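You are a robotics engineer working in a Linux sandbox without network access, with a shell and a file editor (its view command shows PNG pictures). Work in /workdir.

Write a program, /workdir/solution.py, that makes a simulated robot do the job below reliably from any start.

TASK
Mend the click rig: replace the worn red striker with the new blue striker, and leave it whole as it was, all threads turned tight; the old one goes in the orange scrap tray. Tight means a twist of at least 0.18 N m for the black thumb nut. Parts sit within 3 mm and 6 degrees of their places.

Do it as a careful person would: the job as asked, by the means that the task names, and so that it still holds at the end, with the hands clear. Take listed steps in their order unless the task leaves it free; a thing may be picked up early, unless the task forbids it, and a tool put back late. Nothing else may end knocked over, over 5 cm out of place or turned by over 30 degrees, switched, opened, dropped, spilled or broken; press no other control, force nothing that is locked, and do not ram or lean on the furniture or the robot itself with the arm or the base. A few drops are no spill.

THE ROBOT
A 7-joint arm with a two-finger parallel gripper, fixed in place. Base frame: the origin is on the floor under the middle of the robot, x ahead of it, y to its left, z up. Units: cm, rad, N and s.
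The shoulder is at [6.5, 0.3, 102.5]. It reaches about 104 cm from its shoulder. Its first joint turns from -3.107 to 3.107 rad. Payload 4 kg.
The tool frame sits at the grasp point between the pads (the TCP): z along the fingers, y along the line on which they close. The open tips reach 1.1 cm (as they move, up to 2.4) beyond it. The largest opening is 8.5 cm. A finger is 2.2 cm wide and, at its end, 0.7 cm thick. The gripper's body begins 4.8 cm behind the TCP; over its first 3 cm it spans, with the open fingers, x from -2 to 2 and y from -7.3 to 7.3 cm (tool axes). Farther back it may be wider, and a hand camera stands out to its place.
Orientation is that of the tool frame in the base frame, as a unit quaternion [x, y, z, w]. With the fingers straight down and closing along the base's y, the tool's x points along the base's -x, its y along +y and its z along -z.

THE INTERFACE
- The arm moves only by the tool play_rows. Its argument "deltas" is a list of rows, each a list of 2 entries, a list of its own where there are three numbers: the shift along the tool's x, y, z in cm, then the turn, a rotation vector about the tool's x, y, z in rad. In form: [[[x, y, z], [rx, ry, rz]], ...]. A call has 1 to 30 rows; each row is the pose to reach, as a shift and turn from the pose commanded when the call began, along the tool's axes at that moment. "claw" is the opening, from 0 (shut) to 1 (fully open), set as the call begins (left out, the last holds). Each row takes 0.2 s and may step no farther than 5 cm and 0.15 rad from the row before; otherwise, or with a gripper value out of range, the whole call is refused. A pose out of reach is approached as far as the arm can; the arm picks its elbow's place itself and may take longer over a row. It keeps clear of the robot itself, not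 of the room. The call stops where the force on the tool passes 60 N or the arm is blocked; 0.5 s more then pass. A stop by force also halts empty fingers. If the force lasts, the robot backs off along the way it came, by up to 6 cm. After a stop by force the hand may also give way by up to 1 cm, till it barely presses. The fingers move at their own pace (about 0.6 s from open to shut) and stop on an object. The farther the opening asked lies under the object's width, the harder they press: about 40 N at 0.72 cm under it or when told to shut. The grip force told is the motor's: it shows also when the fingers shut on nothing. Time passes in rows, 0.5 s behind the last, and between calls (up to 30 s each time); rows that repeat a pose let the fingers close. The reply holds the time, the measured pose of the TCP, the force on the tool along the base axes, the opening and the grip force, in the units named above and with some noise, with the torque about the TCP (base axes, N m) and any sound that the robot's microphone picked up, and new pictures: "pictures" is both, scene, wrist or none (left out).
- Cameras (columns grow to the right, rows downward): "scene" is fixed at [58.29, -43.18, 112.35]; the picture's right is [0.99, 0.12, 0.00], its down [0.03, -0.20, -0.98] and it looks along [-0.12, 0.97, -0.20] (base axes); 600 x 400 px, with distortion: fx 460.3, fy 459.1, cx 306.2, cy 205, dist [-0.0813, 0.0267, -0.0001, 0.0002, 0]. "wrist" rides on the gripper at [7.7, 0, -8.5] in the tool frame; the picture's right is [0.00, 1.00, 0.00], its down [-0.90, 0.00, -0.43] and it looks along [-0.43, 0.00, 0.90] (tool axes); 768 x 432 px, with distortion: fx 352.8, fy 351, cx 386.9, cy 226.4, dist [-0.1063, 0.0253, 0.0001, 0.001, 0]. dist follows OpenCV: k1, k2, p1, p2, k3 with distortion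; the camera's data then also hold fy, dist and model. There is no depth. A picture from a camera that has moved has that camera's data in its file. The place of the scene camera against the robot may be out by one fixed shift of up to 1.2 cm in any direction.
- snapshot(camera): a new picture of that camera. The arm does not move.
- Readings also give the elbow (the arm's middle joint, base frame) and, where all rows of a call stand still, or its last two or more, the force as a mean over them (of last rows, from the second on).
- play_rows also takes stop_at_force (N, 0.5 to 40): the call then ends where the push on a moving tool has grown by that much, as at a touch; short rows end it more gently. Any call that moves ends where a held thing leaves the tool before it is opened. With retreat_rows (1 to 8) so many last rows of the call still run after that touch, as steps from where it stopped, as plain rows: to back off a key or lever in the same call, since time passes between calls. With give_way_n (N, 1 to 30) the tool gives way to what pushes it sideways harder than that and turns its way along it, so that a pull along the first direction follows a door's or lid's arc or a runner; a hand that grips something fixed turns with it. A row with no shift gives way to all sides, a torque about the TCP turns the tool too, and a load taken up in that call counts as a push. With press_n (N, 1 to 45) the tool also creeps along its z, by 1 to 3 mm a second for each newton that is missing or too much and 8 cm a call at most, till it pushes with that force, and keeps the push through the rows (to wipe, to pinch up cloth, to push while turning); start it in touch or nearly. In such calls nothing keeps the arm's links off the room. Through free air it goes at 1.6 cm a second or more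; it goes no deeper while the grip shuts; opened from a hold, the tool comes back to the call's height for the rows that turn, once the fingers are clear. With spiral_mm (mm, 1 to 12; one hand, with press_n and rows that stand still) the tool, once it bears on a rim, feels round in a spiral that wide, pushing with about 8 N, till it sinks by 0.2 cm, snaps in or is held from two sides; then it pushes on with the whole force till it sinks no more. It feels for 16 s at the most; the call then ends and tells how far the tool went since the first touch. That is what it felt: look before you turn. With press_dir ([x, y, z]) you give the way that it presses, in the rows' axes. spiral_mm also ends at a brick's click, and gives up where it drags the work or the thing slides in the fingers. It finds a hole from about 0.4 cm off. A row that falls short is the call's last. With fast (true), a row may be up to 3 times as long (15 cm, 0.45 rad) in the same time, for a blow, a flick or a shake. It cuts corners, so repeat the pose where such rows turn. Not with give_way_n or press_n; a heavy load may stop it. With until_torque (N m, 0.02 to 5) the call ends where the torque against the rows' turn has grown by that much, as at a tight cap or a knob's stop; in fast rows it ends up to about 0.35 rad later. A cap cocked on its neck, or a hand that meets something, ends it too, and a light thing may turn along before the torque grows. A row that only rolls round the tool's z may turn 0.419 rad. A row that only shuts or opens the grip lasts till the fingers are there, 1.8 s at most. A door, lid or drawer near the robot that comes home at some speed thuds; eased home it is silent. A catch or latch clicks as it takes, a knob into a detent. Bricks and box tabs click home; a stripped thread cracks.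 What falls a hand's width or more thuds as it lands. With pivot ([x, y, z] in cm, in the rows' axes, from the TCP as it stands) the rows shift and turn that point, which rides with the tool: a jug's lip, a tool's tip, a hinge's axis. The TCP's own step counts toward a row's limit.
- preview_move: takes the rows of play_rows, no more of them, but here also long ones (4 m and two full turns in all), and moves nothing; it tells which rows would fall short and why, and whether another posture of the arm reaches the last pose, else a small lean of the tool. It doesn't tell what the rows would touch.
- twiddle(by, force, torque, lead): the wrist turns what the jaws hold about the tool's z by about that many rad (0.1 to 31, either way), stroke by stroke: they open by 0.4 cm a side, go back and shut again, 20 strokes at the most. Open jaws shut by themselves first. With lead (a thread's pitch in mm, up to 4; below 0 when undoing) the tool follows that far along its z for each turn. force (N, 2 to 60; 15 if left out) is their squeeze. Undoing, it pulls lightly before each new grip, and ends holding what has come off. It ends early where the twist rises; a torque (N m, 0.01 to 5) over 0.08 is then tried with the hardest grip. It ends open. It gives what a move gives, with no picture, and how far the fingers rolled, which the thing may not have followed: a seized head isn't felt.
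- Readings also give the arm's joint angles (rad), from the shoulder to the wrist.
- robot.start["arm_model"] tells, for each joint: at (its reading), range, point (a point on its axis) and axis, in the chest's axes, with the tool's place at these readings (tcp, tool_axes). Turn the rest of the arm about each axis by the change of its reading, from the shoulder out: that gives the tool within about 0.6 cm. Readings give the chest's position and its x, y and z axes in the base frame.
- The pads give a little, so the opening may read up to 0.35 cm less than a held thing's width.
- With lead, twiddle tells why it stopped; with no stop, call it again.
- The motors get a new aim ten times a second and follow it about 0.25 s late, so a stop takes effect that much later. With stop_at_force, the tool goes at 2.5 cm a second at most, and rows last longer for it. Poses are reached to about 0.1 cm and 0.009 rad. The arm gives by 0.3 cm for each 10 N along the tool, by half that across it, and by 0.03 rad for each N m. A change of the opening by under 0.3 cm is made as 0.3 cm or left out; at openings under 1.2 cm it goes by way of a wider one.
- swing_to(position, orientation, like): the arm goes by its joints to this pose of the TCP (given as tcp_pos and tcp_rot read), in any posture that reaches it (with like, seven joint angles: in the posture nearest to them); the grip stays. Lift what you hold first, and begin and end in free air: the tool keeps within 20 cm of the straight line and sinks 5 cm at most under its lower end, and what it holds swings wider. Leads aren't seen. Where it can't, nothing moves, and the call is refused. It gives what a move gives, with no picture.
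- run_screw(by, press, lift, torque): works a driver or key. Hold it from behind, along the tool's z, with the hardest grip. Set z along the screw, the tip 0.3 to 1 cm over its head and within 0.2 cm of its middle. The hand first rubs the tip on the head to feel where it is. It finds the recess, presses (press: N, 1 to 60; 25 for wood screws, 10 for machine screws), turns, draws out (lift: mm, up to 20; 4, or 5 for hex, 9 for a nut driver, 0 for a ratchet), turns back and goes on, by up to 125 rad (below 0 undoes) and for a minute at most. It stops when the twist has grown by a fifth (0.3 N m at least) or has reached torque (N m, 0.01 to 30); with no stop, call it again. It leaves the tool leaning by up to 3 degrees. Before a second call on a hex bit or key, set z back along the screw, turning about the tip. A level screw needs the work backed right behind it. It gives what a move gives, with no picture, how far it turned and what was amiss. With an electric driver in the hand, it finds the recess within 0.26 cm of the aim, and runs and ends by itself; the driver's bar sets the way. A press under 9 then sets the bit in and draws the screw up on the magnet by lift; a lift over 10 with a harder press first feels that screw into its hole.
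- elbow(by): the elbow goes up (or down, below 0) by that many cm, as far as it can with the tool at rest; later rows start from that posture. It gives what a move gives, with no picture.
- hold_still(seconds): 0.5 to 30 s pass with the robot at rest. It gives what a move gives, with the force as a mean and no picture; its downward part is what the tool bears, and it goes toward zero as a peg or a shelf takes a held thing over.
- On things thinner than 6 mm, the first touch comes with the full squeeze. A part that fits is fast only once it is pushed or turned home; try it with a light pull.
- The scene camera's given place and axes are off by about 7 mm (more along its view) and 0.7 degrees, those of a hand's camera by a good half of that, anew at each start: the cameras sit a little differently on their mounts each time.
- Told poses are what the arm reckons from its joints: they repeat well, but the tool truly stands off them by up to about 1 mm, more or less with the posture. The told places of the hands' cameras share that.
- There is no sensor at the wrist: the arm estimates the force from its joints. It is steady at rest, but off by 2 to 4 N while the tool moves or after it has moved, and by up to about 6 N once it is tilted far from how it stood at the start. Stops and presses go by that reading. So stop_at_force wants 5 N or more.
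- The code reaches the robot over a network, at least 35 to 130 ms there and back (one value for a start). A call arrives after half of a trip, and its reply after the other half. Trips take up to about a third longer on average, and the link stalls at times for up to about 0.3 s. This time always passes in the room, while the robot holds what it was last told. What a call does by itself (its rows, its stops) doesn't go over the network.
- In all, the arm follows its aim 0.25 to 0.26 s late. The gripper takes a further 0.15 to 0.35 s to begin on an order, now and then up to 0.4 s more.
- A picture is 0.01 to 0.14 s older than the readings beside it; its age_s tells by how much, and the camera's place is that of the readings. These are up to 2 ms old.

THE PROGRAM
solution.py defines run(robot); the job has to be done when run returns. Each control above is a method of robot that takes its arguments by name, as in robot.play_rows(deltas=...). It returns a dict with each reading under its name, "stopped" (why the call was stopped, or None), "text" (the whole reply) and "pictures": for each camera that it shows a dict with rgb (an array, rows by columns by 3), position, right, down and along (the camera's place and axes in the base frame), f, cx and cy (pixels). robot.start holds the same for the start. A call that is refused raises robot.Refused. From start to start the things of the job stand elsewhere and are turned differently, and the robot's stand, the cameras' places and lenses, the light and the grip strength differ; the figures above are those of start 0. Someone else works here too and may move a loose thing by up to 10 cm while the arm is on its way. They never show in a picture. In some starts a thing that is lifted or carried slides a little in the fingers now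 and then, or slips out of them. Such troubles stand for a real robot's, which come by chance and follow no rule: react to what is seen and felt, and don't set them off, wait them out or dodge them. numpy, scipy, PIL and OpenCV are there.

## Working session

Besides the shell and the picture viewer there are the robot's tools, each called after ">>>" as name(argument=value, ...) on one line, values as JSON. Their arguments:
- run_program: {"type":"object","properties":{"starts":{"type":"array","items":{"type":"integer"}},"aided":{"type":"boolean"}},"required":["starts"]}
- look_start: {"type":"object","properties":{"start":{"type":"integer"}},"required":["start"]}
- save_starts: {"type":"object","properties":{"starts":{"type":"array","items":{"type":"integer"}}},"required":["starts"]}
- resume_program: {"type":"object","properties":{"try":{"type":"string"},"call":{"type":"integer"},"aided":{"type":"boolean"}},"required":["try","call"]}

Start 0 reads:
time: 0.0
tcp_pos: [42.43, 2.23, 110.47]
tcp_rot: [0.0, 1.0, 0.0, 0.001]
force: [0.0, 0.0, 0.0]
torque: [-0.01, 0.0, 0.0]
width: 8.53
finger_force: 0.2
joint angles: [2.129, -0.564, 1.417, 1.566, 0.56, 1.655, 2.454]
elbow: [18.51, -17.99, 138.41]
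chest position: [-0.0, -0.01, 102.46]
chest axes: [[1.0, 0.0, 0.0], [0.0, 1.0, 0.0], [0.0, 0.0, 1.0]]
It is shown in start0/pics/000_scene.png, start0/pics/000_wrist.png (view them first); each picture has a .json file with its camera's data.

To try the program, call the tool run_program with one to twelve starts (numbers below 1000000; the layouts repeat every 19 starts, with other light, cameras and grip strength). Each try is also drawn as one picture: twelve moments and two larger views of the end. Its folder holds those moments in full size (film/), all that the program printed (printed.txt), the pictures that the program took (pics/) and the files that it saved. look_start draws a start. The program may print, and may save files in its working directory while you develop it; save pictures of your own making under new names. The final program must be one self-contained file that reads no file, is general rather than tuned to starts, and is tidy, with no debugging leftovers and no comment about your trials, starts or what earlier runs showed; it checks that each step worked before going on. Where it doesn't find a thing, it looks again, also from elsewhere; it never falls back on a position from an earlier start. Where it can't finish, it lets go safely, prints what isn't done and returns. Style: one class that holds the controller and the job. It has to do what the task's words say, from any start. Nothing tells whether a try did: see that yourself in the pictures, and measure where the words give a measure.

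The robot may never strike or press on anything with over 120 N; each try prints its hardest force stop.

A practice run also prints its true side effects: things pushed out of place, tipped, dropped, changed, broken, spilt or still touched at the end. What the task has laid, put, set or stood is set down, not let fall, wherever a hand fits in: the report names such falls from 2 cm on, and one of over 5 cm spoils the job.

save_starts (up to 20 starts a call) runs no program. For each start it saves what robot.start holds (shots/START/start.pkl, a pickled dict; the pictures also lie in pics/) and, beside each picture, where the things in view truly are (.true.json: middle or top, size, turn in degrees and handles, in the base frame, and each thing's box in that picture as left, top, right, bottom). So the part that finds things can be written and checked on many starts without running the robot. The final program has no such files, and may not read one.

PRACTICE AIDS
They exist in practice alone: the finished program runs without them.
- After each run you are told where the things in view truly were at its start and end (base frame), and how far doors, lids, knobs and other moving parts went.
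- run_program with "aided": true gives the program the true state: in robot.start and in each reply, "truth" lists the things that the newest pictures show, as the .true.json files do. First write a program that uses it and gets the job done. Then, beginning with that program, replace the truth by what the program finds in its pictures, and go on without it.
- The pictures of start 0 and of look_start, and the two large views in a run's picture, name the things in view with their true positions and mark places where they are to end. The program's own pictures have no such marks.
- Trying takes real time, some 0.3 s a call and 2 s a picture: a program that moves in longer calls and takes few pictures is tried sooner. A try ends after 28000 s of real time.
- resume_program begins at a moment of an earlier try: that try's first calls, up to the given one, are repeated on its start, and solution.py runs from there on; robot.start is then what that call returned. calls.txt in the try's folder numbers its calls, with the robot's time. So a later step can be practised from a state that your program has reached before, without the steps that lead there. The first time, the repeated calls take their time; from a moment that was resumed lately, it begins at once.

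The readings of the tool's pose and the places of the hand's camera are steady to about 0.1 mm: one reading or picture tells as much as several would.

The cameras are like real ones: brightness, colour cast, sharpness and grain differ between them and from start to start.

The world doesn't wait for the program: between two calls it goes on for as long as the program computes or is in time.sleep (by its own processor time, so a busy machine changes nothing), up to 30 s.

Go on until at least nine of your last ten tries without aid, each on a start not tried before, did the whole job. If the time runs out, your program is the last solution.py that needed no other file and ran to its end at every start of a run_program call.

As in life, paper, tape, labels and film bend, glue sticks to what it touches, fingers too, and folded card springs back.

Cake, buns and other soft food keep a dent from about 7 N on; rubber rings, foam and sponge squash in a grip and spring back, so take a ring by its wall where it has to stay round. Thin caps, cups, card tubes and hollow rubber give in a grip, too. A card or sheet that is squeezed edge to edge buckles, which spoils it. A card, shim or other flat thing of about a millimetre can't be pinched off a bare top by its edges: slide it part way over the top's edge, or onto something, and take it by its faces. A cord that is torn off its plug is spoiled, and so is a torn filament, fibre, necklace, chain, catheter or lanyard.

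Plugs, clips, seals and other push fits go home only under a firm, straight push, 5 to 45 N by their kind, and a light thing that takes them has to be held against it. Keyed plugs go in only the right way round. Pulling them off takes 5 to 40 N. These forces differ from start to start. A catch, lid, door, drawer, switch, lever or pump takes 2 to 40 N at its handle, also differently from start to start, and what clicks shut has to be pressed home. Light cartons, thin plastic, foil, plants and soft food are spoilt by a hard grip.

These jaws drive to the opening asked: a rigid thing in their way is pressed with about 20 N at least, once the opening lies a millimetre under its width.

```bash
cd /workdir; ls -laR . | head -50; cat start0/pics/*.json; nproc; python3 -c "import cv2, scipy, numpy; print(cv2.__version__, scipy.__version__, numpy.__version__)"
```

```text
.:
total 16
drwxr-xr-x  4 agent agent 4096 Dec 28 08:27 .
drwxr-xr-x 22 root  root  4096 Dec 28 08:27 ..
drwxr-xr-x  2 agent agent 4096 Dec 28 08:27 pics
drwxr-xr-x  3 agent agent 4096 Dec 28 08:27 start0

./pics:
total 8
drwxr-xr-x 2 agent agent 4096 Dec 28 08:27 .
drwxr-xr-x 4 agent agent 4096 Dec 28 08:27 ..

./start0:
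total 12
drwxr-xr-x 3 agent agent 4096 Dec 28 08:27 .
drwxr-xr-x 4 agent agent 4096 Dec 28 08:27 ..
drwxr-xr-x 2 agent agent 4096 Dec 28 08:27 pics

./start0/pics:
total 848
drwxr-xr-x 2 agent agent   4096 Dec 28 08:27 .
drwxr-xr-x 3 agent agent   4096 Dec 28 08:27 ..
-rw-r--r-- 1 agent agent    275 Jan  1  1970 000_scene.json
-rw-r--r-- 1 agent agent 335578 Jan  1  1970 000_scene.png
-rw-r--r-- 1 agent agent    271 Jan  1  1970 000_wrist.json
-rw-r--r-- 1 agent agent 513755 Jan  1  1970 000_wrist.png
{"position": [58.29, -43.18, 112.35], "right": [0.9924, 0.1234, 0.0], "down": [0.0253, -0.2032, -0.9788], "along": [-0.1207, 0.9713, -0.2048], "f": 460.3, "cx": 306.2, "cy": 205.0, "fy": 459.1, "dist": [-0.0813, 0.0267, -0.0001, 0.0002, 0], "model": "radial", "age_s": 0.018}{"position": [34.77, 2.23, 118.94], "right": [0.0009, 1.0, -0.0007], "down": [0.9021, -0.0005, 0.4317], "along": [0.4317, -0.0011, -0.9021], "f": 352.8, "cx": 386.9, "cy": 226.4, "fy": 351.0, "dist": [-0.1063, 0.0253, 0.0001, 0.001, 0], "model": "radial", "age_s": 0.023}2
4.12.0 1.16.1 2.3.5
```

View /workdir/start0/pics/000_scene.png

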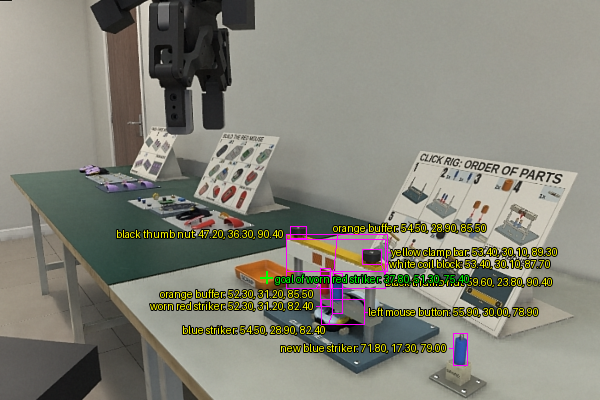

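View /workdir/start0/pics/000_wrist.png

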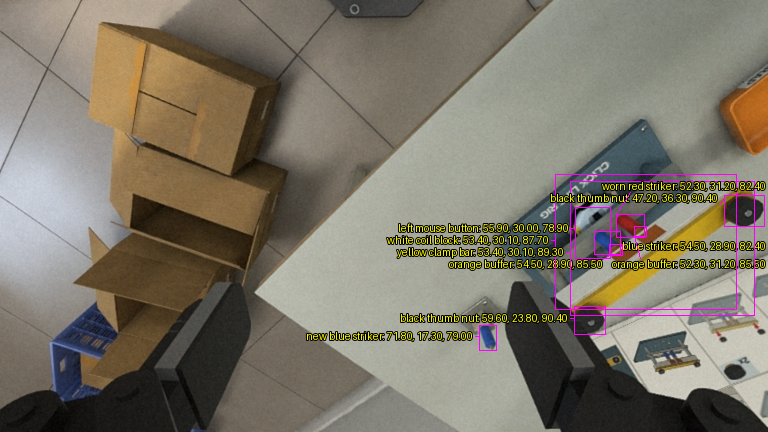

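>>> save_starts(starts=[0,1,2,3,4,5,6,7,8,9,10,11,12,13,14,15,16,17,18])

```text
shots/0: start.pkl, pics/000_scene.true.json, pics/000_wrist.true.json
shots/1: start.pkl, pics/000_scene.true.json, pics/000_wrist.true.json
shots/2: start.pkl, pics/000_scene.true.json, pics/000_wrist.true.json
shots/3: start.pkl, pics/000_scene.true.json, pics/000_wrist.true.json
shots/4: start.pkl, pics/000_scene.true.json, pics/000_wrist.true.json
shots/5: start.pkl, pics/000_scene.true.json, pics/000_wrist.true.json
shots/6: start.pkl, pics/000_scene.true.json, pics/000_wrist.true.json
shots/7: start.pkl, pics/000_scene.true.json, pics/000_wrist.true.json
shots/8: start.pkl, pics/000_scene.true.json, pics/000_wrist.true.json
shots/9: start.pkl, pics/000_scene.true.json, pics/000_wrist.true.json
shots/10: start.pkl, pics/000_scene.true.json, pics/000_wrist.true.json
shots/11: start.pkl, pics/000_scene.true.json, pics/000_wrist.true.json
shots/12: start.pkl, pics/000_scene.true.json, pics/000_wrist.true.json
shots/13: start.pkl, pics/000_scene.true.json, pics/000_wrist.true.json
shots/14: start.pkl, pics/000_scene.true.json, pics/000_wrist.true.json
shots/15: start.pkl, pics/000_scene.true.json, pics/000_wrist.true.json
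shots/16: start.pkl, pics/000_scene.true.json, pics/000_wrist.true.json
shots/17: start.pkl, pics/000_scene.true.json, pics/000_wrist.true.json
shots/18: start.pkl, pics/000_scene.true.json, pics/000_wrist.true.json
```

```bash
cd /workdir; ls -R shots/0; cat shots/0/pics/000_scene.true.json; echo; cat shots/0/pics/000_wrist.true.json; python3 -c "
import pickle
d=pickle.load(open('shots/0/start.pkl','rb'))
for k,v in d.items():
    if k=='pictures':
        for c,p in v.items():
            print(c,{a:(b if a!='rgb' else b.shape) for a,b in p.items()})
    else: print(k,':',v)
"
```

```text
shots/0:
pics
start.pkl

shots/0/pics:
000_scene.json
000_scene.png
000_scene.true.json
000_wrist.json
000_wrist.png
000_wrist.true.json
{"time_s": 0.0, "things": [{"name": "new blue striker", "centre": [71.8, 17.3, 79.0], "size": [1.6, 1.6, 6.6], "yaw": -45.0, "tilt": 0, "foot_top_z": [75.7, 82.3], "box": [453, 333, 467, 365]}, {"name": "blue striker", "centre": [54.5, 28.9, 82.4], "size": [1.6, 1.6, 6.6], "yaw": -45.0, "tilt": 0, "foot_top_z": [79.1, 85.7], "box": [332, 280, 342, 313]}, {"name": "orange buffer", "centre": [52.3, 31.2, 85.5], "size": [1.6, 1.6, 1.4], "yaw": -45.0, "tilt": 0, "foot_top_z": [84.8, 86.2], "box": [320, 268, 330, 276]}, {"name": "orange buffer", "centre": [54.5, 28.9, 85.5], "size": [1.6, 1.6, 1.4], "yaw": -45.0, "tilt": 0, "foot_top_z": [84.8, 86.2], "box": [333, 273, 342, 281]}, {"name": "white coil block", "centre": [53.4, 30.1, 87.7], "size": [20.2, 3.2, 2.6], "yaw": -45.0, "tilt": 0, "foot_top_z": [86.4, 89.0], "box": [286, 239, 385, 288]}, {"name": "yellow clamp bar", "centre": [53.4, 30.1, 89.3], "size": [21.6, 2.4, 0.6], "yaw": -45.0, "tilt": 0, "foot_top_z": [89.0, 89.6], "box": [286, 234, 387, 271]}, {"name": "black thumb nut", "centre": [47.2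, 36.3, 90.4], "size": [2.8, 2.8, 1.6], "yaw": -45.0, "tilt": 0, "foot_top_z": [89.6, 91.2], "box": [290, 226, 306, 238]}, {"name": "black thumb nut", "centre": [59.6, 23.8, 90.4], "size": [2.8, 2.8, 1.6], "yaw": -45.0, "tilt": 0, "foot_top_z": [89.6, 91.2], "box": [362, 249, 381, 264]}, {"name": "worn red striker", "centre": [52.3, 31.2, 82.4], "size": [1.6, 1.6, 6.6], "yaw": -45.0, "tilt": 0, "foot_top_z": [79.1, 85.7], "box": [320, 275, 330, 306]}, {"name": "orange scrap tray", "top": [37.8, 51.3, 75.4], "size": [10.6, 7.6], "yaw": -45.0}, {"name": "left mouse button", "centre": [55.9, 30.0, 78.9], "handles": [[54.6, 29.0, 78.9]], "moves": "turns", "axis": [0.71, -0.71, 0.0], "pivot": [56.6, 33.3, 79.6], "now": -0.0, "shut_open": [0.0, 1.0], "box": [321, 299, 364, 324]}]}
{"time_s": 0.0, "things": [{"name": "new blue striker", "centre": [71.8, 17.3, 79.0], "size": [1.6, 1.6, 6.6], "yaw": -45.0, "tilt": 0, "foot_top_z": [75.7, 82.3], "box": [479, 325, 496, 350]}, {"name": "blue striker", "centre": [54.5, 28.9, 82.4], "size": [1.6, 1.6, 6.6], "yaw": -45.0, "tilt": 0, "foot_top_z": [79.1, 85.7], "box": [594, 231, 620, 254]}, {"name": "orange buffer", "centre": [52.3, 31.2, 85.5], "size": [1.6, 1.6, 1.4], "yaw": -45.0, "tilt": 0, "foot_top_z": [84.8, 86.2], "box": [634, 226, 646, 236]}, {"name": "orange buffer", "centre": [54.5, 28.9, 85.5], "size": [1.6, 1.6, 1.4], "yaw": -45.0, "tilt": 0, "foot_top_z": [84.8, 86.2], "box": [609, 244, 622, 255]}, {"name": "white coil block", "centre": [53.4, 30.1, 87.7], "size": [20.2, 3.2, 2.6], "yaw": -45.0, "tilt": 0, "foot_top_z": [86.4, 89.0], "box": [555, 174, 736, 309]}, {"name": "yellow clamp bar", "centre": [53.4, 30.1, 89.3], "size": [21.6, 2.4, 0.6], "yaw": -45.0, "tilt": 0, "foot_top_z": [89.0, 89.6], "box": [570, 181, 754, 315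]}, {"name": "black thumb nut", "centre": [47.2, 36.3, 90.4], "size": [2.8, 2.8, 1.6], "yaw": -45.0, "tilt": 0, "foot_top_z": [89.6, 91.2], "box": [724, 195, 764, 226]}, {"name": "black thumb nut", "centre": [59.6, 23.8, 90.4], "size": [2.8, 2.8, 1.6], "yaw": -45.0, "tilt": 0, "foot_top_z": [89.6, 91.2], "box": [574, 306, 605, 334]}, {"name": "worn red striker", "centre": [52.3, 31.2, 82.4], "size": [1.6, 1.6, 6.6], "yaw": -45.0, "tilt": 0, "foot_top_z": [79.1, 85.7], "box": [616, 214, 644, 237]}, {"name": "orange scrap tray", "top": [37.8, 51.3, 75.4], "size": [10.6, 7.6], "yaw": -45.0}, {"name": "left mouse button", "centre": [55.9, 30.0, 78.9], "handles": [[54.6, 29.0, 78.9]], "moves": "turns", "axis": [0.71, -0.71, 0.0], "pivot": [56.6, 33.3, 79.6], "now": -0.0, "shut_open": [0.0, 1.0], "box": [575, 207, 610, 258]}]}stopped : None
text : time: 0.0
tcp_pos: [42.43, 2.23, 110.47]
tcp_rot: [0.0, 1.0, 0.0, 0.001]
force: [0.0, 0.0, 0.0]
torque: [-0.01, 0.0, 0.0]
width: 8.53
finger_force: 0.2
joint angles: [2.129, -0.564, 1.417, 1.566, 0.56, 1.655, 2.454]
elbow: [18.51, -17.99, 138.41]
chest position: [-0.0, -0.01, 102.46]
chest axes: [[1.0, 0.0, 0.0], [0.0, 1.0, 0.0], [0.0, 0.0, 1.0]]
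time : 0.0
tcp_pos : [42.43, 2.23, 110.47]
tcp_rot : [0.0, 1.0, 0.0, 0.001]
force : [0.0, 0.0, 0.0]
torque : [-0.01, 0.0, 0.0]
width : 8.53
finger_force : 0.2
joint angles : [2.129, -0.564, 1.417, 1.566, 0.56, 1.655, 2.454]
elbow : [18.51, -17.99, 138.41]
chest position : [-0.0, -0.01, 102.46]
chest axes : [[1.0, 0.0, 0.0], [0.0, 1.0, 0.0], [0.0, 0.0, 1.0]]
scene {'position': array([ 58.29, -43.18, 112.35]), 'right': array([0.9924, 0.1234, 0.    ]), 'down': array([ 0.0253, -0.2032, -0.9788]), 'along': array([-0.1207,  0.9713, -0.2048]), 'f': 460.3, 'cx': 306.2, 'cy': 205.0, 'fy': 459.1, 'dist': array([-0.0813,  0.0267, -0.0001,  0.0002,  0.    ]), 'model': 'radial', 'age_s': 0.018, 'rgb': (400, 600, 3)}
wrist {'position': array([ 34.77,   2.23, 118.94]), 'right': array([ 9.e-04,  1.e+00, -7.e-04]), 'down': array([ 9.021e-01, -5.000e-04,  4.317e-01]), 'along': array([ 0.4317, -0.0011, -0.9021]), 'f': 352.8, 'cx': 386.9, 'cy': 226.4, 'fy': 351.0, 'dist': array([-1.063e-01,  2.530e-02,  1.000e-04,  1.000e-03,  0.000e+00]), 'model': 'radial', 'age_s': 0.023, 'rgb': (432, 768, 3)}
arm_model : {'at': [2.1293, -0.56374, 1.41633, 1.56643, 0.56008, 1.65527, 2.45463], 'range': [[-3.05433, 3.05433], [-2.19911, 2.19911], [-3.05433, 3.05433], [0.03491, 2.53073], [-3.05433, 3.05433], [-2.04204, 2.04204], [-3.05433, 3.05433]], 'point': [[6.0, 0.0, -12.84], [6.46, 0.28, 0.0], [12.95, -8.91, 17.78], [18.55, -18.05, 35.9], [34.24, -4.48, 38.03], [42.39, 2.23, 38.94], [42.41, 2.24, 22.19]], 'axis': [[0.0, 0.0, 1.0], [-0.848, -0.53, 0.0], [-0.2832, 0.4532, -0.8452], [-0.573, 0.6267, 0.528], [-0.7703, -0.6319, -0.0859], [-0.6341, 0.7732, -0.0015], [-0.0022, 0.0001, 1.0]], 'slides': [False, False, False, False, False, False, False], 'tcp': [42.44, 2.24, 7.99], 'tool_axes': [[-1.0, 0.0, -0.0022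], [0.0, 1.0, -0.0001], [0.0022, -0.0001, -1.0]]}
```

```bash
cd /workdir; mkdir -p v; python3 -c "
import pickle, json, cv2, numpy as np
ims=[];imw=[]
for s in range(19):
    d=pickle.load(open(f'shots/{s}/start.pkl','rb'))
    ims.append(d['pictures']['scene']['rgb'][:,:,::-1]); imw.append(d['pictures']['wrist']['rgb'][:,:,::-1])
    t=json.load(open(f'shots/{s}/pics/000_scene.true.json'))['things']
    print(s,d['tcp_pos'],d['tcp_rot'],d['pictures']['scene']['position'],d['pictures']['scene']['along'], d['joint angles'])
    for x in t: print('    ',x['name'],x.get('centre',x.get('top')),x.get('size'),x.get('yaw'))
cv2.imwrite('v/s0.png',cv2.resize(ims[0][130:400,200:600],None,fx=4,fy=4,interpolation=cv2.INTER_CUBIC))
ims.append(ims[0]*0); imw.append(imw[0]*0)
for k in range(2):
    cv2.imwrite(f'v/scene{k}.png',np.vstack([np.hstack(ims[k*9+i*3:k*9+i*3+3]) for i in range(3)]))
    cv2.imwrite(f'v/wrist{k}.png',np.vstack([np.hstack(imw[k*9+i*3:k*9+i*3+3]) for i in range(3)]))
"
```

```text
0 [42.43, 2.23, 110.47] [0.0, 1.0, 0.0, 0.001] [ 58.29 -43.18 112.35] [-0.1207  0.9713 -0.2048] [2.129, -0.564, 1.417, 1.566, 0.56, 1.655, 2.454]
     new blue striker [71.8, 17.3, 79.0] [1.6, 1.6, 6.6] -45.0
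     blue striker [54.5, 28.9, 82.4] [1.6, 1.6, 6.6] -45.0
     orange buffer [52.3, 31.2, 85.5] [1.6, 1.6, 1.4] -45.0
     orange buffer [54.5, 28.9, 85.5] [1.6, 1.6, 1.4] -45.0
     white coil block [53.4, 30.1, 87.7] [20.2, 3.2, 2.6] -45.0
     yellow clamp bar [53.4, 30.1, 89.3] [21.6, 2.4, 0.6] -45.0
     black thumb nut [47.2, 36.3, 90.4] [2.8, 2.8, 1.6] -45.0
     black thumb nut [59.6, 23.8, 90.4] [2.8, 2.8, 1.6] -45.0
     worn red striker [52.3, 31.2, 82.4] [1.6, 1.6, 6.6] -45.0
     orange scrap tray [37.8, 51.3, 75.4] [10.6, 7.6] -45.0
     left mouse button [55.9, 30.0, 78.9] None None
1 [42.38, -5.26, 118.8] [0.0, 1.0, 0.001, 0.001] [  1.16 -76.48 115.88] [ 0.6513  0.7217 -0.2347] [0.518, 0.157, 0.836, 1.276, -0.12, 1.756, -2.852]
     new blue striker [58.0, -43.5, 79.0] [1.6, 1.6, 6.6] -90.0
     blue striker [54.0, -23.1, 82.4] [1.6, 1.6, 6.6] -90.0
     orange buffer [54.0, -19.9, 85.5] [1.6, 1.6, 1.4] -90.0
     orange buffer [54.0, -23.1, 85.5] [1.6, 1.6, 1.4] -90.0
     white coil block [54.0, -21.5, 87.7] [20.2, 3.2, 2.6] -90.0
     yellow clamp bar [54.0, -21.5, 89.3] [21.6, 2.4, 0.6] -90.0
     black thumb nut [54.0, -12.7, 90.4] [2.8, 2.8, 1.6] -90.0
     black thumb nut [54.0, -30.3, 90.4] [2.8, 2.8, 1.6] -90.0
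     worn red striker [54.0, -19.9, 82.4] [1.6, 1.6, 6.6] -90.0
     orange scrap tray [58.0, 4.5, 75.4] [10.6, 7.6] -90.0
     right mouse button [55.7, -19.7, 78.9] None None
2 [10.78, 36.03, 118.43] [0.0, 1.0, 0.0, 0.0] [-35.39  25.35 116.89] [ 0.962   0.1023 -0.2533] [1.492, 0.124, 0.068, 1.281, -0.009, 1.735, 1.716]
     new blue striker [71.8, 17.3, 79.0] [1.6, 1.6, 6.6] -45.0
     blue striker [54.5, 28.9, 82.4] [1.6, 1.6, 6.6] -45.0
     orange buffer [52.3, 31.2, 85.5] [1.6, 1.6, 1.4] -45.0
     orange buffer [54.5, 28.9, 85.5] [1.6, 1.6, 1.4] -45.0
     white coil block [53.4, 30.1, 87.7] [20.2, 3.2, 2.6] -45.0
     yellow clamp bar [53.4, 30.1, 89.3] [21.6, 2.4, 0.6] -45.0
     black thumb nut [47.2, 36.3, 90.4] [2.8, 2.8, 1.6] -45.0
     black thumb nut [59.6, 23.8, 90.4] [2.8, 2.8, 1.6] -45.0
     worn red striker [52.3, 31.2, 82.4] [1.6, 1.6, 6.6] -45.0
     orange scrap tray [37.8, 51.3, 75.4] [10.6, 7.6] -45.0
3 [37.64, -1.43, 119.52] [0.0, 1.0, 0.0, 0.001] [ 11.5  -73.72 121.54] [ 0.6331  0.7102 -0.3077] [1.871, -0.463, 1.22, 1.389, 0.457, 1.887, 2.606]
     new blue striker [68.0, -43.5, 79.0] [1.6, 1.6, 6.6] -90.0
     blue striker [64.0, -23.1, 82.4] [1.6, 1.6, 6.6] -90.0
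     orange buffer [64.0, -19.9, 85.5] [1.6, 1.6, 1.4] -90.0
     orange buffer [64.0, -23.1, 85.5] [1.6, 1.6, 1.4] -90.0
     white coil block [64.0, -21.5, 87.7] [20.2, 3.2, 2.6] -90.0
     yellow clamp bar [64.0, -21.5, 89.3] [21.6, 2.4, 0.6] -90.0
     black thumb nut [64.0, -12.7, 90.4] [2.8, 2.8, 1.6] -90.0
     black thumb nut [64.0, -30.3, 90.4] [2.8, 2.8, 1.6] -90.0
     worn red striker [64.0, -19.9, 82.4] [1.6, 1.6, 6.6] -90.0
     orange scrap tray [68.0, 4.5, 75.4] [10.6, 7.6] -90.0
4 [37.5, 19.49, 116.42] [0.0, 1.0, 0.0, 0.0] [ 70.21 -12.13 131.81] [-0.5468  0.7531 -0.3659] [0.372, 0.147, -0.22, 1.325, 0.031, 1.674, 2.557]
     new blue striker [48.5, 63.0, 79.0] [1.6, 1.6, 6.6] 0.0
     blue striker [28.1, 59.0, 82.4] [1.6, 1.6, 6.6] 0.0
     orange buffer [24.9, 59.0, 85.5] [1.6, 1.6, 1.4] 0.0
     orange buffer [28.1, 59.0, 85.5] [1.6, 1.6, 1.4] 0.0
     white coil block [26.5, 59.0, 87.7] [20.2, 3.2, 2.6] 0.0
     yellow clamp bar [26.5, 59.0, 89.3] [21.6, 2.4, 0.6] 0.0
     black thumb nut [17.7, 59.0, 90.4] [2.8, 2.8, 1.6] 0.0
     black thumb nut [35.3, 59.0, 90.4] [2.8, 2.8, 1.6] 0.0
     worn red striker [24.9, 59.0, 82.4] [1.6, 1.6, 6.6] 0.0
     orange scrap tray [0.5, 63.0, 75.4] [10.6, 7.6] 0.0
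5 [-16.16, 38.92, 107.22] [0.001, 1.0, 0.0, 0.0] [ 91.99  27.77 113.84] [-0.877   0.4166 -0.2394] [1.487, 0.497, -1.002, 1.349, 0.414, 1.513, 0.686]
     new blue striker [48.5, 63.0, 79.0] [1.6, 1.6, 6.6] 0.0
     blue striker [28.1, 59.0, 82.4] [1.6, 1.6, 6.6] 0.0
     white coil block [26.5, 59.0, 87.7] [20.2, 3.2, 2.6] 0.0
     yellow clamp bar [26.5, 59.0, 89.3] [21.6, 2.4, 0.6] 0.0
     black thumb nut [17.7, 59.0, 90.4] [2.8, 2.8, 1.6] 0.0
     black thumb nut [35.3, 59.0, 90.4] [2.8, 2.8, 1.6] 0.0
     worn red striker [24.9, 59.0, 82.4] [1.6, 1.6, 6.6] 0.0
     orange scrap tray [0.5, 63.0, 75.4] [10.6, 7.6] 0.0
     orange scrap tray [0.5, 63.0, 76.2] [12.0, 9.0, 2.5] 0.0
6 [17.57, 41.85, 110.34] [0.0, 1.0, 0.0, 0.0] [-25.7   32.08 120.72] [ 0.9441 -0.0283 -0.3285] [1.304, 0.29, 0.007, 1.33, -0.002, 1.524, 1.845]
     new blue striker [71.8, 17.3, 79.0] [1.6, 1.6, 6.6] -45.0
     blue striker [54.5, 28.9, 82.4] [1.6, 1.6, 6.6] -45.0
     orange buffer [52.3, 31.2, 85.5] [1.6, 1.6, 1.4] -45.0
     orange buffer [54.5, 28.9, 85.5] [1.6, 1.6, 1.4] -45.0
     white coil block [53.4, 30.1, 87.7] [20.2, 3.2, 2.6] -45.0
     yellow clamp bar [53.4, 30.1, 89.3] [21.6, 2.4, 0.6] -45.0
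     black thumb nut [47.2, 36.3, 90.4] [2.8, 2.8, 1.6] -45.0
     black thumb nut [59.6, 23.8, 90.4] [2.8, 2.8, 1.6] -45.0
     worn red striker [52.3, 31.2, 82.4] [1.6, 1.6, 6.6] -45.0
     orange scrap tray [37.8, 51.3, 75.4] [10.6, 7.6] -45.0
     orange scrap tray [37.8, 51.3, 76.2] [12.0, 9.0, 2.5] -45.0
7 [33.31, 17.36, 120.18] [0.0, 1.0, 0.001, 0.0] [ 32.22 -37.45 122.37] [ 0.1958  0.9296 -0.3122] [0.545, 0.038, -0.017, 1.321, 0.0, 1.782, 2.578]
     new blue striker [71.8, 17.3, 79.0] [1.6, 1.6, 6.6] -45.0
     blue striker [54.5, 28.9, 82.4] [1.6, 1.6, 6.6] -45.0
     orange buffer [52.3, 31.2, 85.5] [1.6, 1.6, 1.4] -45.0
     orange buffer [54.5, 28.9, 85.5] [1.6, 1.6, 1.4] -45.0
     white coil block [53.4, 30.1, 87.7] [20.2, 3.2, 2.6] -45.0
     yellow clamp bar [53.4, 30.1, 89.3] [21.6, 2.4, 0.6] -45.0
     black thumb nut [47.2, 36.3, 90.4] [2.8, 2.8, 1.6] -45.0
     black thumb nut [59.6, 23.8, 90.4] [2.8, 2.8, 1.6] -45.0
     worn red striker [52.3, 31.2, 82.4] [1.6, 1.6, 6.6] -45.0
     orange scrap tray [37.8, 51.3, 75.4] [10.6, 7.6] -45.0
8 [8.52, 36.61, 118.9] [-0.001, 1.0, 0.001, -0.001] [ 58.03 -45.04 134.16] [-0.1667  0.8819 -0.4409] [1.532, 0.136, 0.044, 1.253, -0.007, 1.752, 1.653]
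     new blue striker [71.8, 17.3, 79.0] [1.6, 1.6, 6.6] -45.0
     blue striker [54.5, 28.9, 82.4] [1.6, 1.6, 6.6] -45.0
     orange buffer [54.5, 28.9, 85.5] [1.6, 1.6, 1.4] -45.0
     white coil block [53.4, 30.1, 87.7] [20.2, 3.2, 2.6] -45.0
     yellow clamp bar [53.4, 30.1, 89.3] [21.6, 2.4, 0.6] -45.0
     black thumb nut [47.2, 36.3, 90.4] [2.8, 2.8, 1.6] -45.0
     black thumb nut [59.6, 23.8, 90.4] [2.8, 2.8, 1.6] -45.0
     worn red striker [52.3, 31.2, 82.4] [1.6, 1.6, 6.6] -45.0
     orange scrap tray [37.8, 51.3, 75.4] [10.6, 7.6] -45.0
9 [37.45, 24.01, 110.35] [0.0, 1.0, 0.0, -0.001] [ 49.82 -43.33 126.08] [-0.0127  0.9338 -0.3575] [0.342, 0.222, -0.396, 1.44, 0.084, 1.497, 2.407]
     new blue striker [71.8, 17.3, 79.0] [1.6, 1.6, 6.6] -45.0
     blue striker [54.5, 28.9, 82.4] [1.6, 1.6, 6.6] -45.0
     orange buffer [52.3, 31.2, 85.5] [1.6, 1.6, 1.4] -45.0
     orange buffer [54.5, 28.9, 85.5] [1.6, 1.6, 1.4] -45.0
     white coil block [53.4, 30.1, 87.7] [20.2, 3.2, 2.6] -45.0
     yellow clamp bar [53.4, 30.1, 89.3] [21.6, 2.4, 0.6] -45.0
     black thumb nut [47.2, 36.3, 90.4] [2.8, 2.8, 1.6] -45.0
     black thumb nut [59.6, 23.8, 90.4] [2.8, 2.8, 1.6] -45.0
     worn red striker [52.3, 31.2, 82.4] [1.6, 1.6, 6.6] -45.0
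     orange scrap tray [37.8, 51.3, 75.4] [10.6, 7.6] -45.0
     right mouse button [53.3, 32.5, 78.9] None None
     left mouse button [55.9, 30.0, 78.9] None None
     finished mouse [56.5, 33.1, 78.1] [6.6, 12.6, 3.9] -45.0
     white palm cover [59.2, 35.9, 78.6] [6.6, 4.9, 3.1] -45.0
     orange scrap tray [37.8, 51.3, 76.2] [12.0, 9.0, 2.5] -45.0
10 [3.49, 37.46, 118.16] [0.0, 1.0, 0.0, 0.0] [-42.64  35.06 114.59] [ 0.9759  0.0561 -0.2111] [1.648, 0.155, 0.017, 1.253, -0.003, 1.733, 1.511]
     new blue striker [64.7, 31.5, 79.0] [1.6, 1.6, 6.6] -45.0
     blue striker [47.4, 43.1, 82.4] [1.6, 1.6, 6.6] -45.0
     orange buffer [45.2, 45.3, 85.5] [1.6, 1.6, 1.4] -45.0
     orange buffer [47.4, 43.1, 85.5] [1.6, 1.6, 1.4] -45.0
     white coil block [46.3, 44.2, 87.7] [20.2, 3.2, 2.6] -45.0
     yellow clamp bar [46.3, 44.2, 89.3] [21.6, 2.4, 0.6] -45.0
     black thumb nut [40.1, 50.4, 90.4] [2.8, 2.8, 1.6] -45.0
     black thumb nut [52.5, 38.0, 90.4] [2.8, 2.8, 1.6] -45.0
     worn red striker [45.2, 45.3, 82.4] [1.6, 1.6, 6.6] -45.0
     orange scrap tray [34.6, 58.5, 75.4] [10.6, 7.6] -125.0
11 [44.91, -9.79, 110.62] [0.0, 1.0, 0.0, 0.0] [ 63.48 -50.96 114.91] [-0.1745  0.9609 -0.215 ] [0.192, 0.222, 0.574, 1.442, -0.119, 1.513, -2.763]
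     new blue striker [71.8, 17.3, 79.0] [1.6, 1.6, 6.6] -45.0
     blue striker [54.5, 28.9, 82.4] [1.6, 1.6, 6.6] -45.0
     orange buffer [52.3, 31.2, 85.5] [1.6, 1.6, 1.4] -45.0
     orange buffer [54.5, 28.9, 85.5] [1.6, 1.6, 1.4] -45.0
     white coil block [53.4, 30.1, 87.7] [20.2, 3.2, 2.6] -45.0
     yellow clamp bar [53.4, 30.1, 89.3] [21.6, 2.4, 0.6] -45.0
     black thumb nut [47.2, 36.3, 90.4] [2.8, 2.8, 1.6] -45.0
     black thumb nut [59.6, 23.8, 90.4] [2.8, 2.8, 1.6] -45.0
     worn red striker [52.3, 31.2, 82.4] [1.6, 1.6, 6.6] -45.0
     orange scrap tray [37.8, 51.3, 75.4] [10.6, 7.6] -45.0
12 [13.87, 34.93, 117.13] [-0.001, 1.0, 0.001, 0.0] [-58.32  51.59 143.9 ] [ 0.8879 -0.1494 -0.4352] [1.374, 0.106, 0.033, 1.344, -0.003, 1.688, 1.803]
     new blue striker [68.2, 20.9, 79.0] [1.6, 1.6, 6.6] -45.0
     blue striker [51.0, 32.5, 82.4] [1.6, 1.6, 6.6] -45.0
     white coil block [49.9, 33.6, 87.7] [20.2, 3.2, 2.6] -45.0
     yellow clamp bar [49.9, 33.6, 89.3] [21.6, 2.4, 0.6] -45.0
     black thumb nut [43.6, 39.8, 90.4] [2.8, 2.8, 1.6] -45.0
     black thumb nut [56.1, 27.4, 90.4] [2.8, 2.8, 1.6] -45.0
     worn red striker [48.7, 34.7, 82.4] [1.6, 1.6, 6.6] -45.0
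     orange scrap tray [34.3, 54.8, 75.4] [10.6, 7.6] -45.0
13 [27.84, 25.27, 118.64] [0.0, 1.0, 0.0, 0.001] [-28.26  39.3  117.23] [ 0.9516 -0.1186 -0.2836] [0.901, 0.054, 0.049, 1.353, -0.002, 1.733, 2.292]
     new blue striker [71.8, 17.3, 79.0] [1.6, 1.6, 6.6] -45.0
     blue striker [54.5, 28.9, 82.4] [1.6, 1.6, 6.6] -45.0
     orange buffer [52.3, 31.2, 85.5] [1.6, 1.6, 1.4] -45.0
     orange buffer [54.5, 28.9, 85.5] [1.6, 1.6, 1.4] -45.0
     white coil block [53.4, 30.1, 87.7] [20.2, 3.2, 2.6] -45.0
     yellow clamp bar [53.4, 30.1, 89.3] [21.6, 2.4, 0.6] -45.0
     black thumb nut [47.2, 36.3, 90.4] [2.8, 2.8, 1.6] -45.0
     black thumb nut [59.6, 23.8, 90.4] [2.8, 2.8, 1.6] -45.0
     worn red striker [52.3, 31.2, 82.4] [1.6, 1.6, 6.6] -45.0
     orange scrap tray [37.8, 51.3, 75.4] [10.6, 7.6] -45.0
14 [39.01, -24.37, 114.58] [0.0, 1.0, 0.0, 0.0] [  0.43  44.59 119.33] [ 0.6618 -0.6813 -0.3127] [-0.354, 0.232, 0.389, 1.285, -0.087, 1.641, -2.414]
     new blue striker [58.0, -33.5, 79.0] [1.6, 1.6, 6.6] -90.0
     blue striker [54.0, -13.1, 82.4] [1.6, 1.6, 6.6] -90.0
     orange buffer [54.0, -9.9, 85.5] [1.6, 1.6, 1.4] -90.0
     orange buffer [54.0, -13.1, 85.5] [1.6, 1.6, 1.4] -90.0
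     white coil block [54.0, -11.5, 87.7] [20.2, 3.2, 2.6] -90.0
     yellow clamp bar [54.0, -11.5, 89.3] [21.6, 2.4, 0.6] -90.0
     black thumb nut [54.0, -2.7, 90.4] [2.8, 2.8, 1.6] -90.0
     black thumb nut [54.0, -20.3, 90.4] [2.8, 2.8, 1.6] -90.0
     worn red striker [54.0, -9.9, 82.4] [1.6, 1.6, 6.6] -90.0
     orange scrap tray [53.4, 6.4, 75.4] [10.6, 7.6] -16.0
     left mouse button [55.7, -13.3, 78.9] None None
     right mouse button [55.7, -9.7, 78.9] None None
     finished mouse [58.4, -11.5, 78.1] [6.6, 12.6, 3.9] -90.0
     white palm cover [62.2, -11.5, 78.6] [6.6, 4.9, 3.1] -90.0
15 [36.67, 8.64, 115.77] [0.001, 1.0, 0.0, 0.001] [ 60.4  -41.67 112.57] [-0.1401  0.9671 -0.2124] [2.082, -0.396, 1.283, 1.518, 0.384, 1.726, 2.382]
     new blue striker [71.8, 17.3, 79.0] [1.6, 1.6, 6.6] -45.0
     blue striker [54.5, 28.9, 82.4] [1.6, 1.6, 6.6] -45.0
     orange buffer [52.3, 31.2, 85.5] [1.6, 1.6, 1.4] -45.0
     orange buffer [54.5, 28.9, 85.5] [1.6, 1.6, 1.4] -45.0
     white coil block [53.4, 30.1, 87.7] [20.2, 3.2, 2.6] -45.0
     yellow clamp bar [53.4, 30.1, 89.3] [21.6, 2.4, 0.6] -45.0
     black thumb nut [47.2, 36.3, 90.4] [2.8, 2.8, 1.6] -45.0
     black thumb nut [59.6, 23.8, 90.4] [2.8, 2.8, 1.6] -45.0
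     worn red striker [52.3, 31.2, 82.4] [1.6, 1.6, 6.6] -45.0
     orange scrap tray [37.8, 51.3, 75.4] [10.6, 7.6] -45.0
16 [44.34, -12.15, 111.66] [0.0, 1.0, 0.0, 0.0] [-39.54 -76.6  113.33] [ 0.918   0.3282 -0.2225] [0.133, 0.222, 0.581, 1.408, -0.122, 1.546, -2.702]
     new blue striker [20.8, -75.3, 79.0] [1.6, 1.6, 6.6] -135.0
     blue striker [32.4, -58.1, 82.4] [1.6, 1.6, 6.6] -135.0
     orange buffer [34.7, -55.8, 85.5] [1.6, 1.6, 1.4] -135.0
     orange buffer [32.4, -58.1, 85.5] [1.6, 1.6, 1.4] -135.0
     white coil block [33.6, -56.9, 87.7] [20.2, 3.2, 2.6] -135.0
     yellow clamp bar [33.6, -56.9, 89.3] [21.6, 2.4, 0.6] -135.0
     black thumb nut [39.8, -50.7, 90.4] [2.8, 2.8, 1.6] -135.0
     black thumb nut [27.4, -63.2, 90.4] [2.8, 2.8, 1.6] -135.0
     worn red striker [34.7, -55.8, 82.4] [1.6, 1.6, 6.6] -135.0
     orange scrap tray [54.8, -41.4, 75.4] [10.6, 7.6] -135.0
17 [37.63, 0.91, 114.91] [0.0, 1.0, 0.0, 0.0] [ 46.65 -55.05 125.  ] [ 0.1555  0.9415 -0.299 ] [1.932, -0.525, 1.192, 1.55, 0.496, 1.775, 2.459]
     new blue striker [82.4, 13.8, 79.0] [1.6, 1.6, 6.6] -45.0
     blue striker [65.1, 25.4, 82.4] [1.6, 1.6, 6.6] -45.0
     orange buffer [62.9, 27.6, 85.5] [1.6, 1.6, 1.4] -45.0
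     orange buffer [65.1, 25.4, 85.5] [1.6, 1.6, 1.4] -45.0
     white coil block [64.0, 26.5, 87.7] [20.2, 3.2, 2.6] -45.0
     yellow clamp bar [64.0, 26.5, 89.3] [21.6, 2.4, 0.6] -45.0
     black thumb nut [57.8, 32.7, 90.4] [2.8, 2.8, 1.6] -45.0
     black thumb nut [70.2, 20.3, 90.4] [2.8, 2.8, 1.6] -45.0
     worn red striker [62.9, 27.6, 82.4] [1.6, 1.6, 6.6] -45.0
     orange scrap tray [48.4, 47.7, 75.4] [10.6, 7.6] -45.0
18 [4.79, 37.31, 112.81] [0.001, 1.0, 0.0, 0.0] [ 89.84  15.99 111.43] [-0.8176  0.5438 -0.1891] [1.588, 0.141, -0.012, 1.442, 0.002, 1.559, 1.539]
     new blue striker [48.5, 63.0, 79.0] [1.6, 1.6, 6.6] 0.0
     blue striker [28.1, 59.0, 82.4] [1.6, 1.6, 6.6] 0.0
     orange buffer [24.9, 59.0, 85.5] [1.6, 1.6, 1.4] 0.0
     orange buffer [28.1, 59.0, 85.5] [1.6, 1.6, 1.4] 0.0
     white coil block [26.5, 59.0, 87.7] [20.2, 3.2, 2.6] 0.0
     yellow clamp bar [26.5, 59.0, 89.3] [21.6, 2.4, 0.6] 0.0
     black thumb nut [17.7, 59.0, 90.4] [2.8, 2.8, 1.6] 0.0
     black thumb nut [35.3, 59.0, 90.4] [2.8, 2.8, 1.6] 0.0
     worn red striker [24.9, 59.0, 82.4] [1.6, 1.6, 6.6] 0.0
     orange scrap tray [0.5, 63.0, 75.4] [10.6, 7.6] 0.0
```

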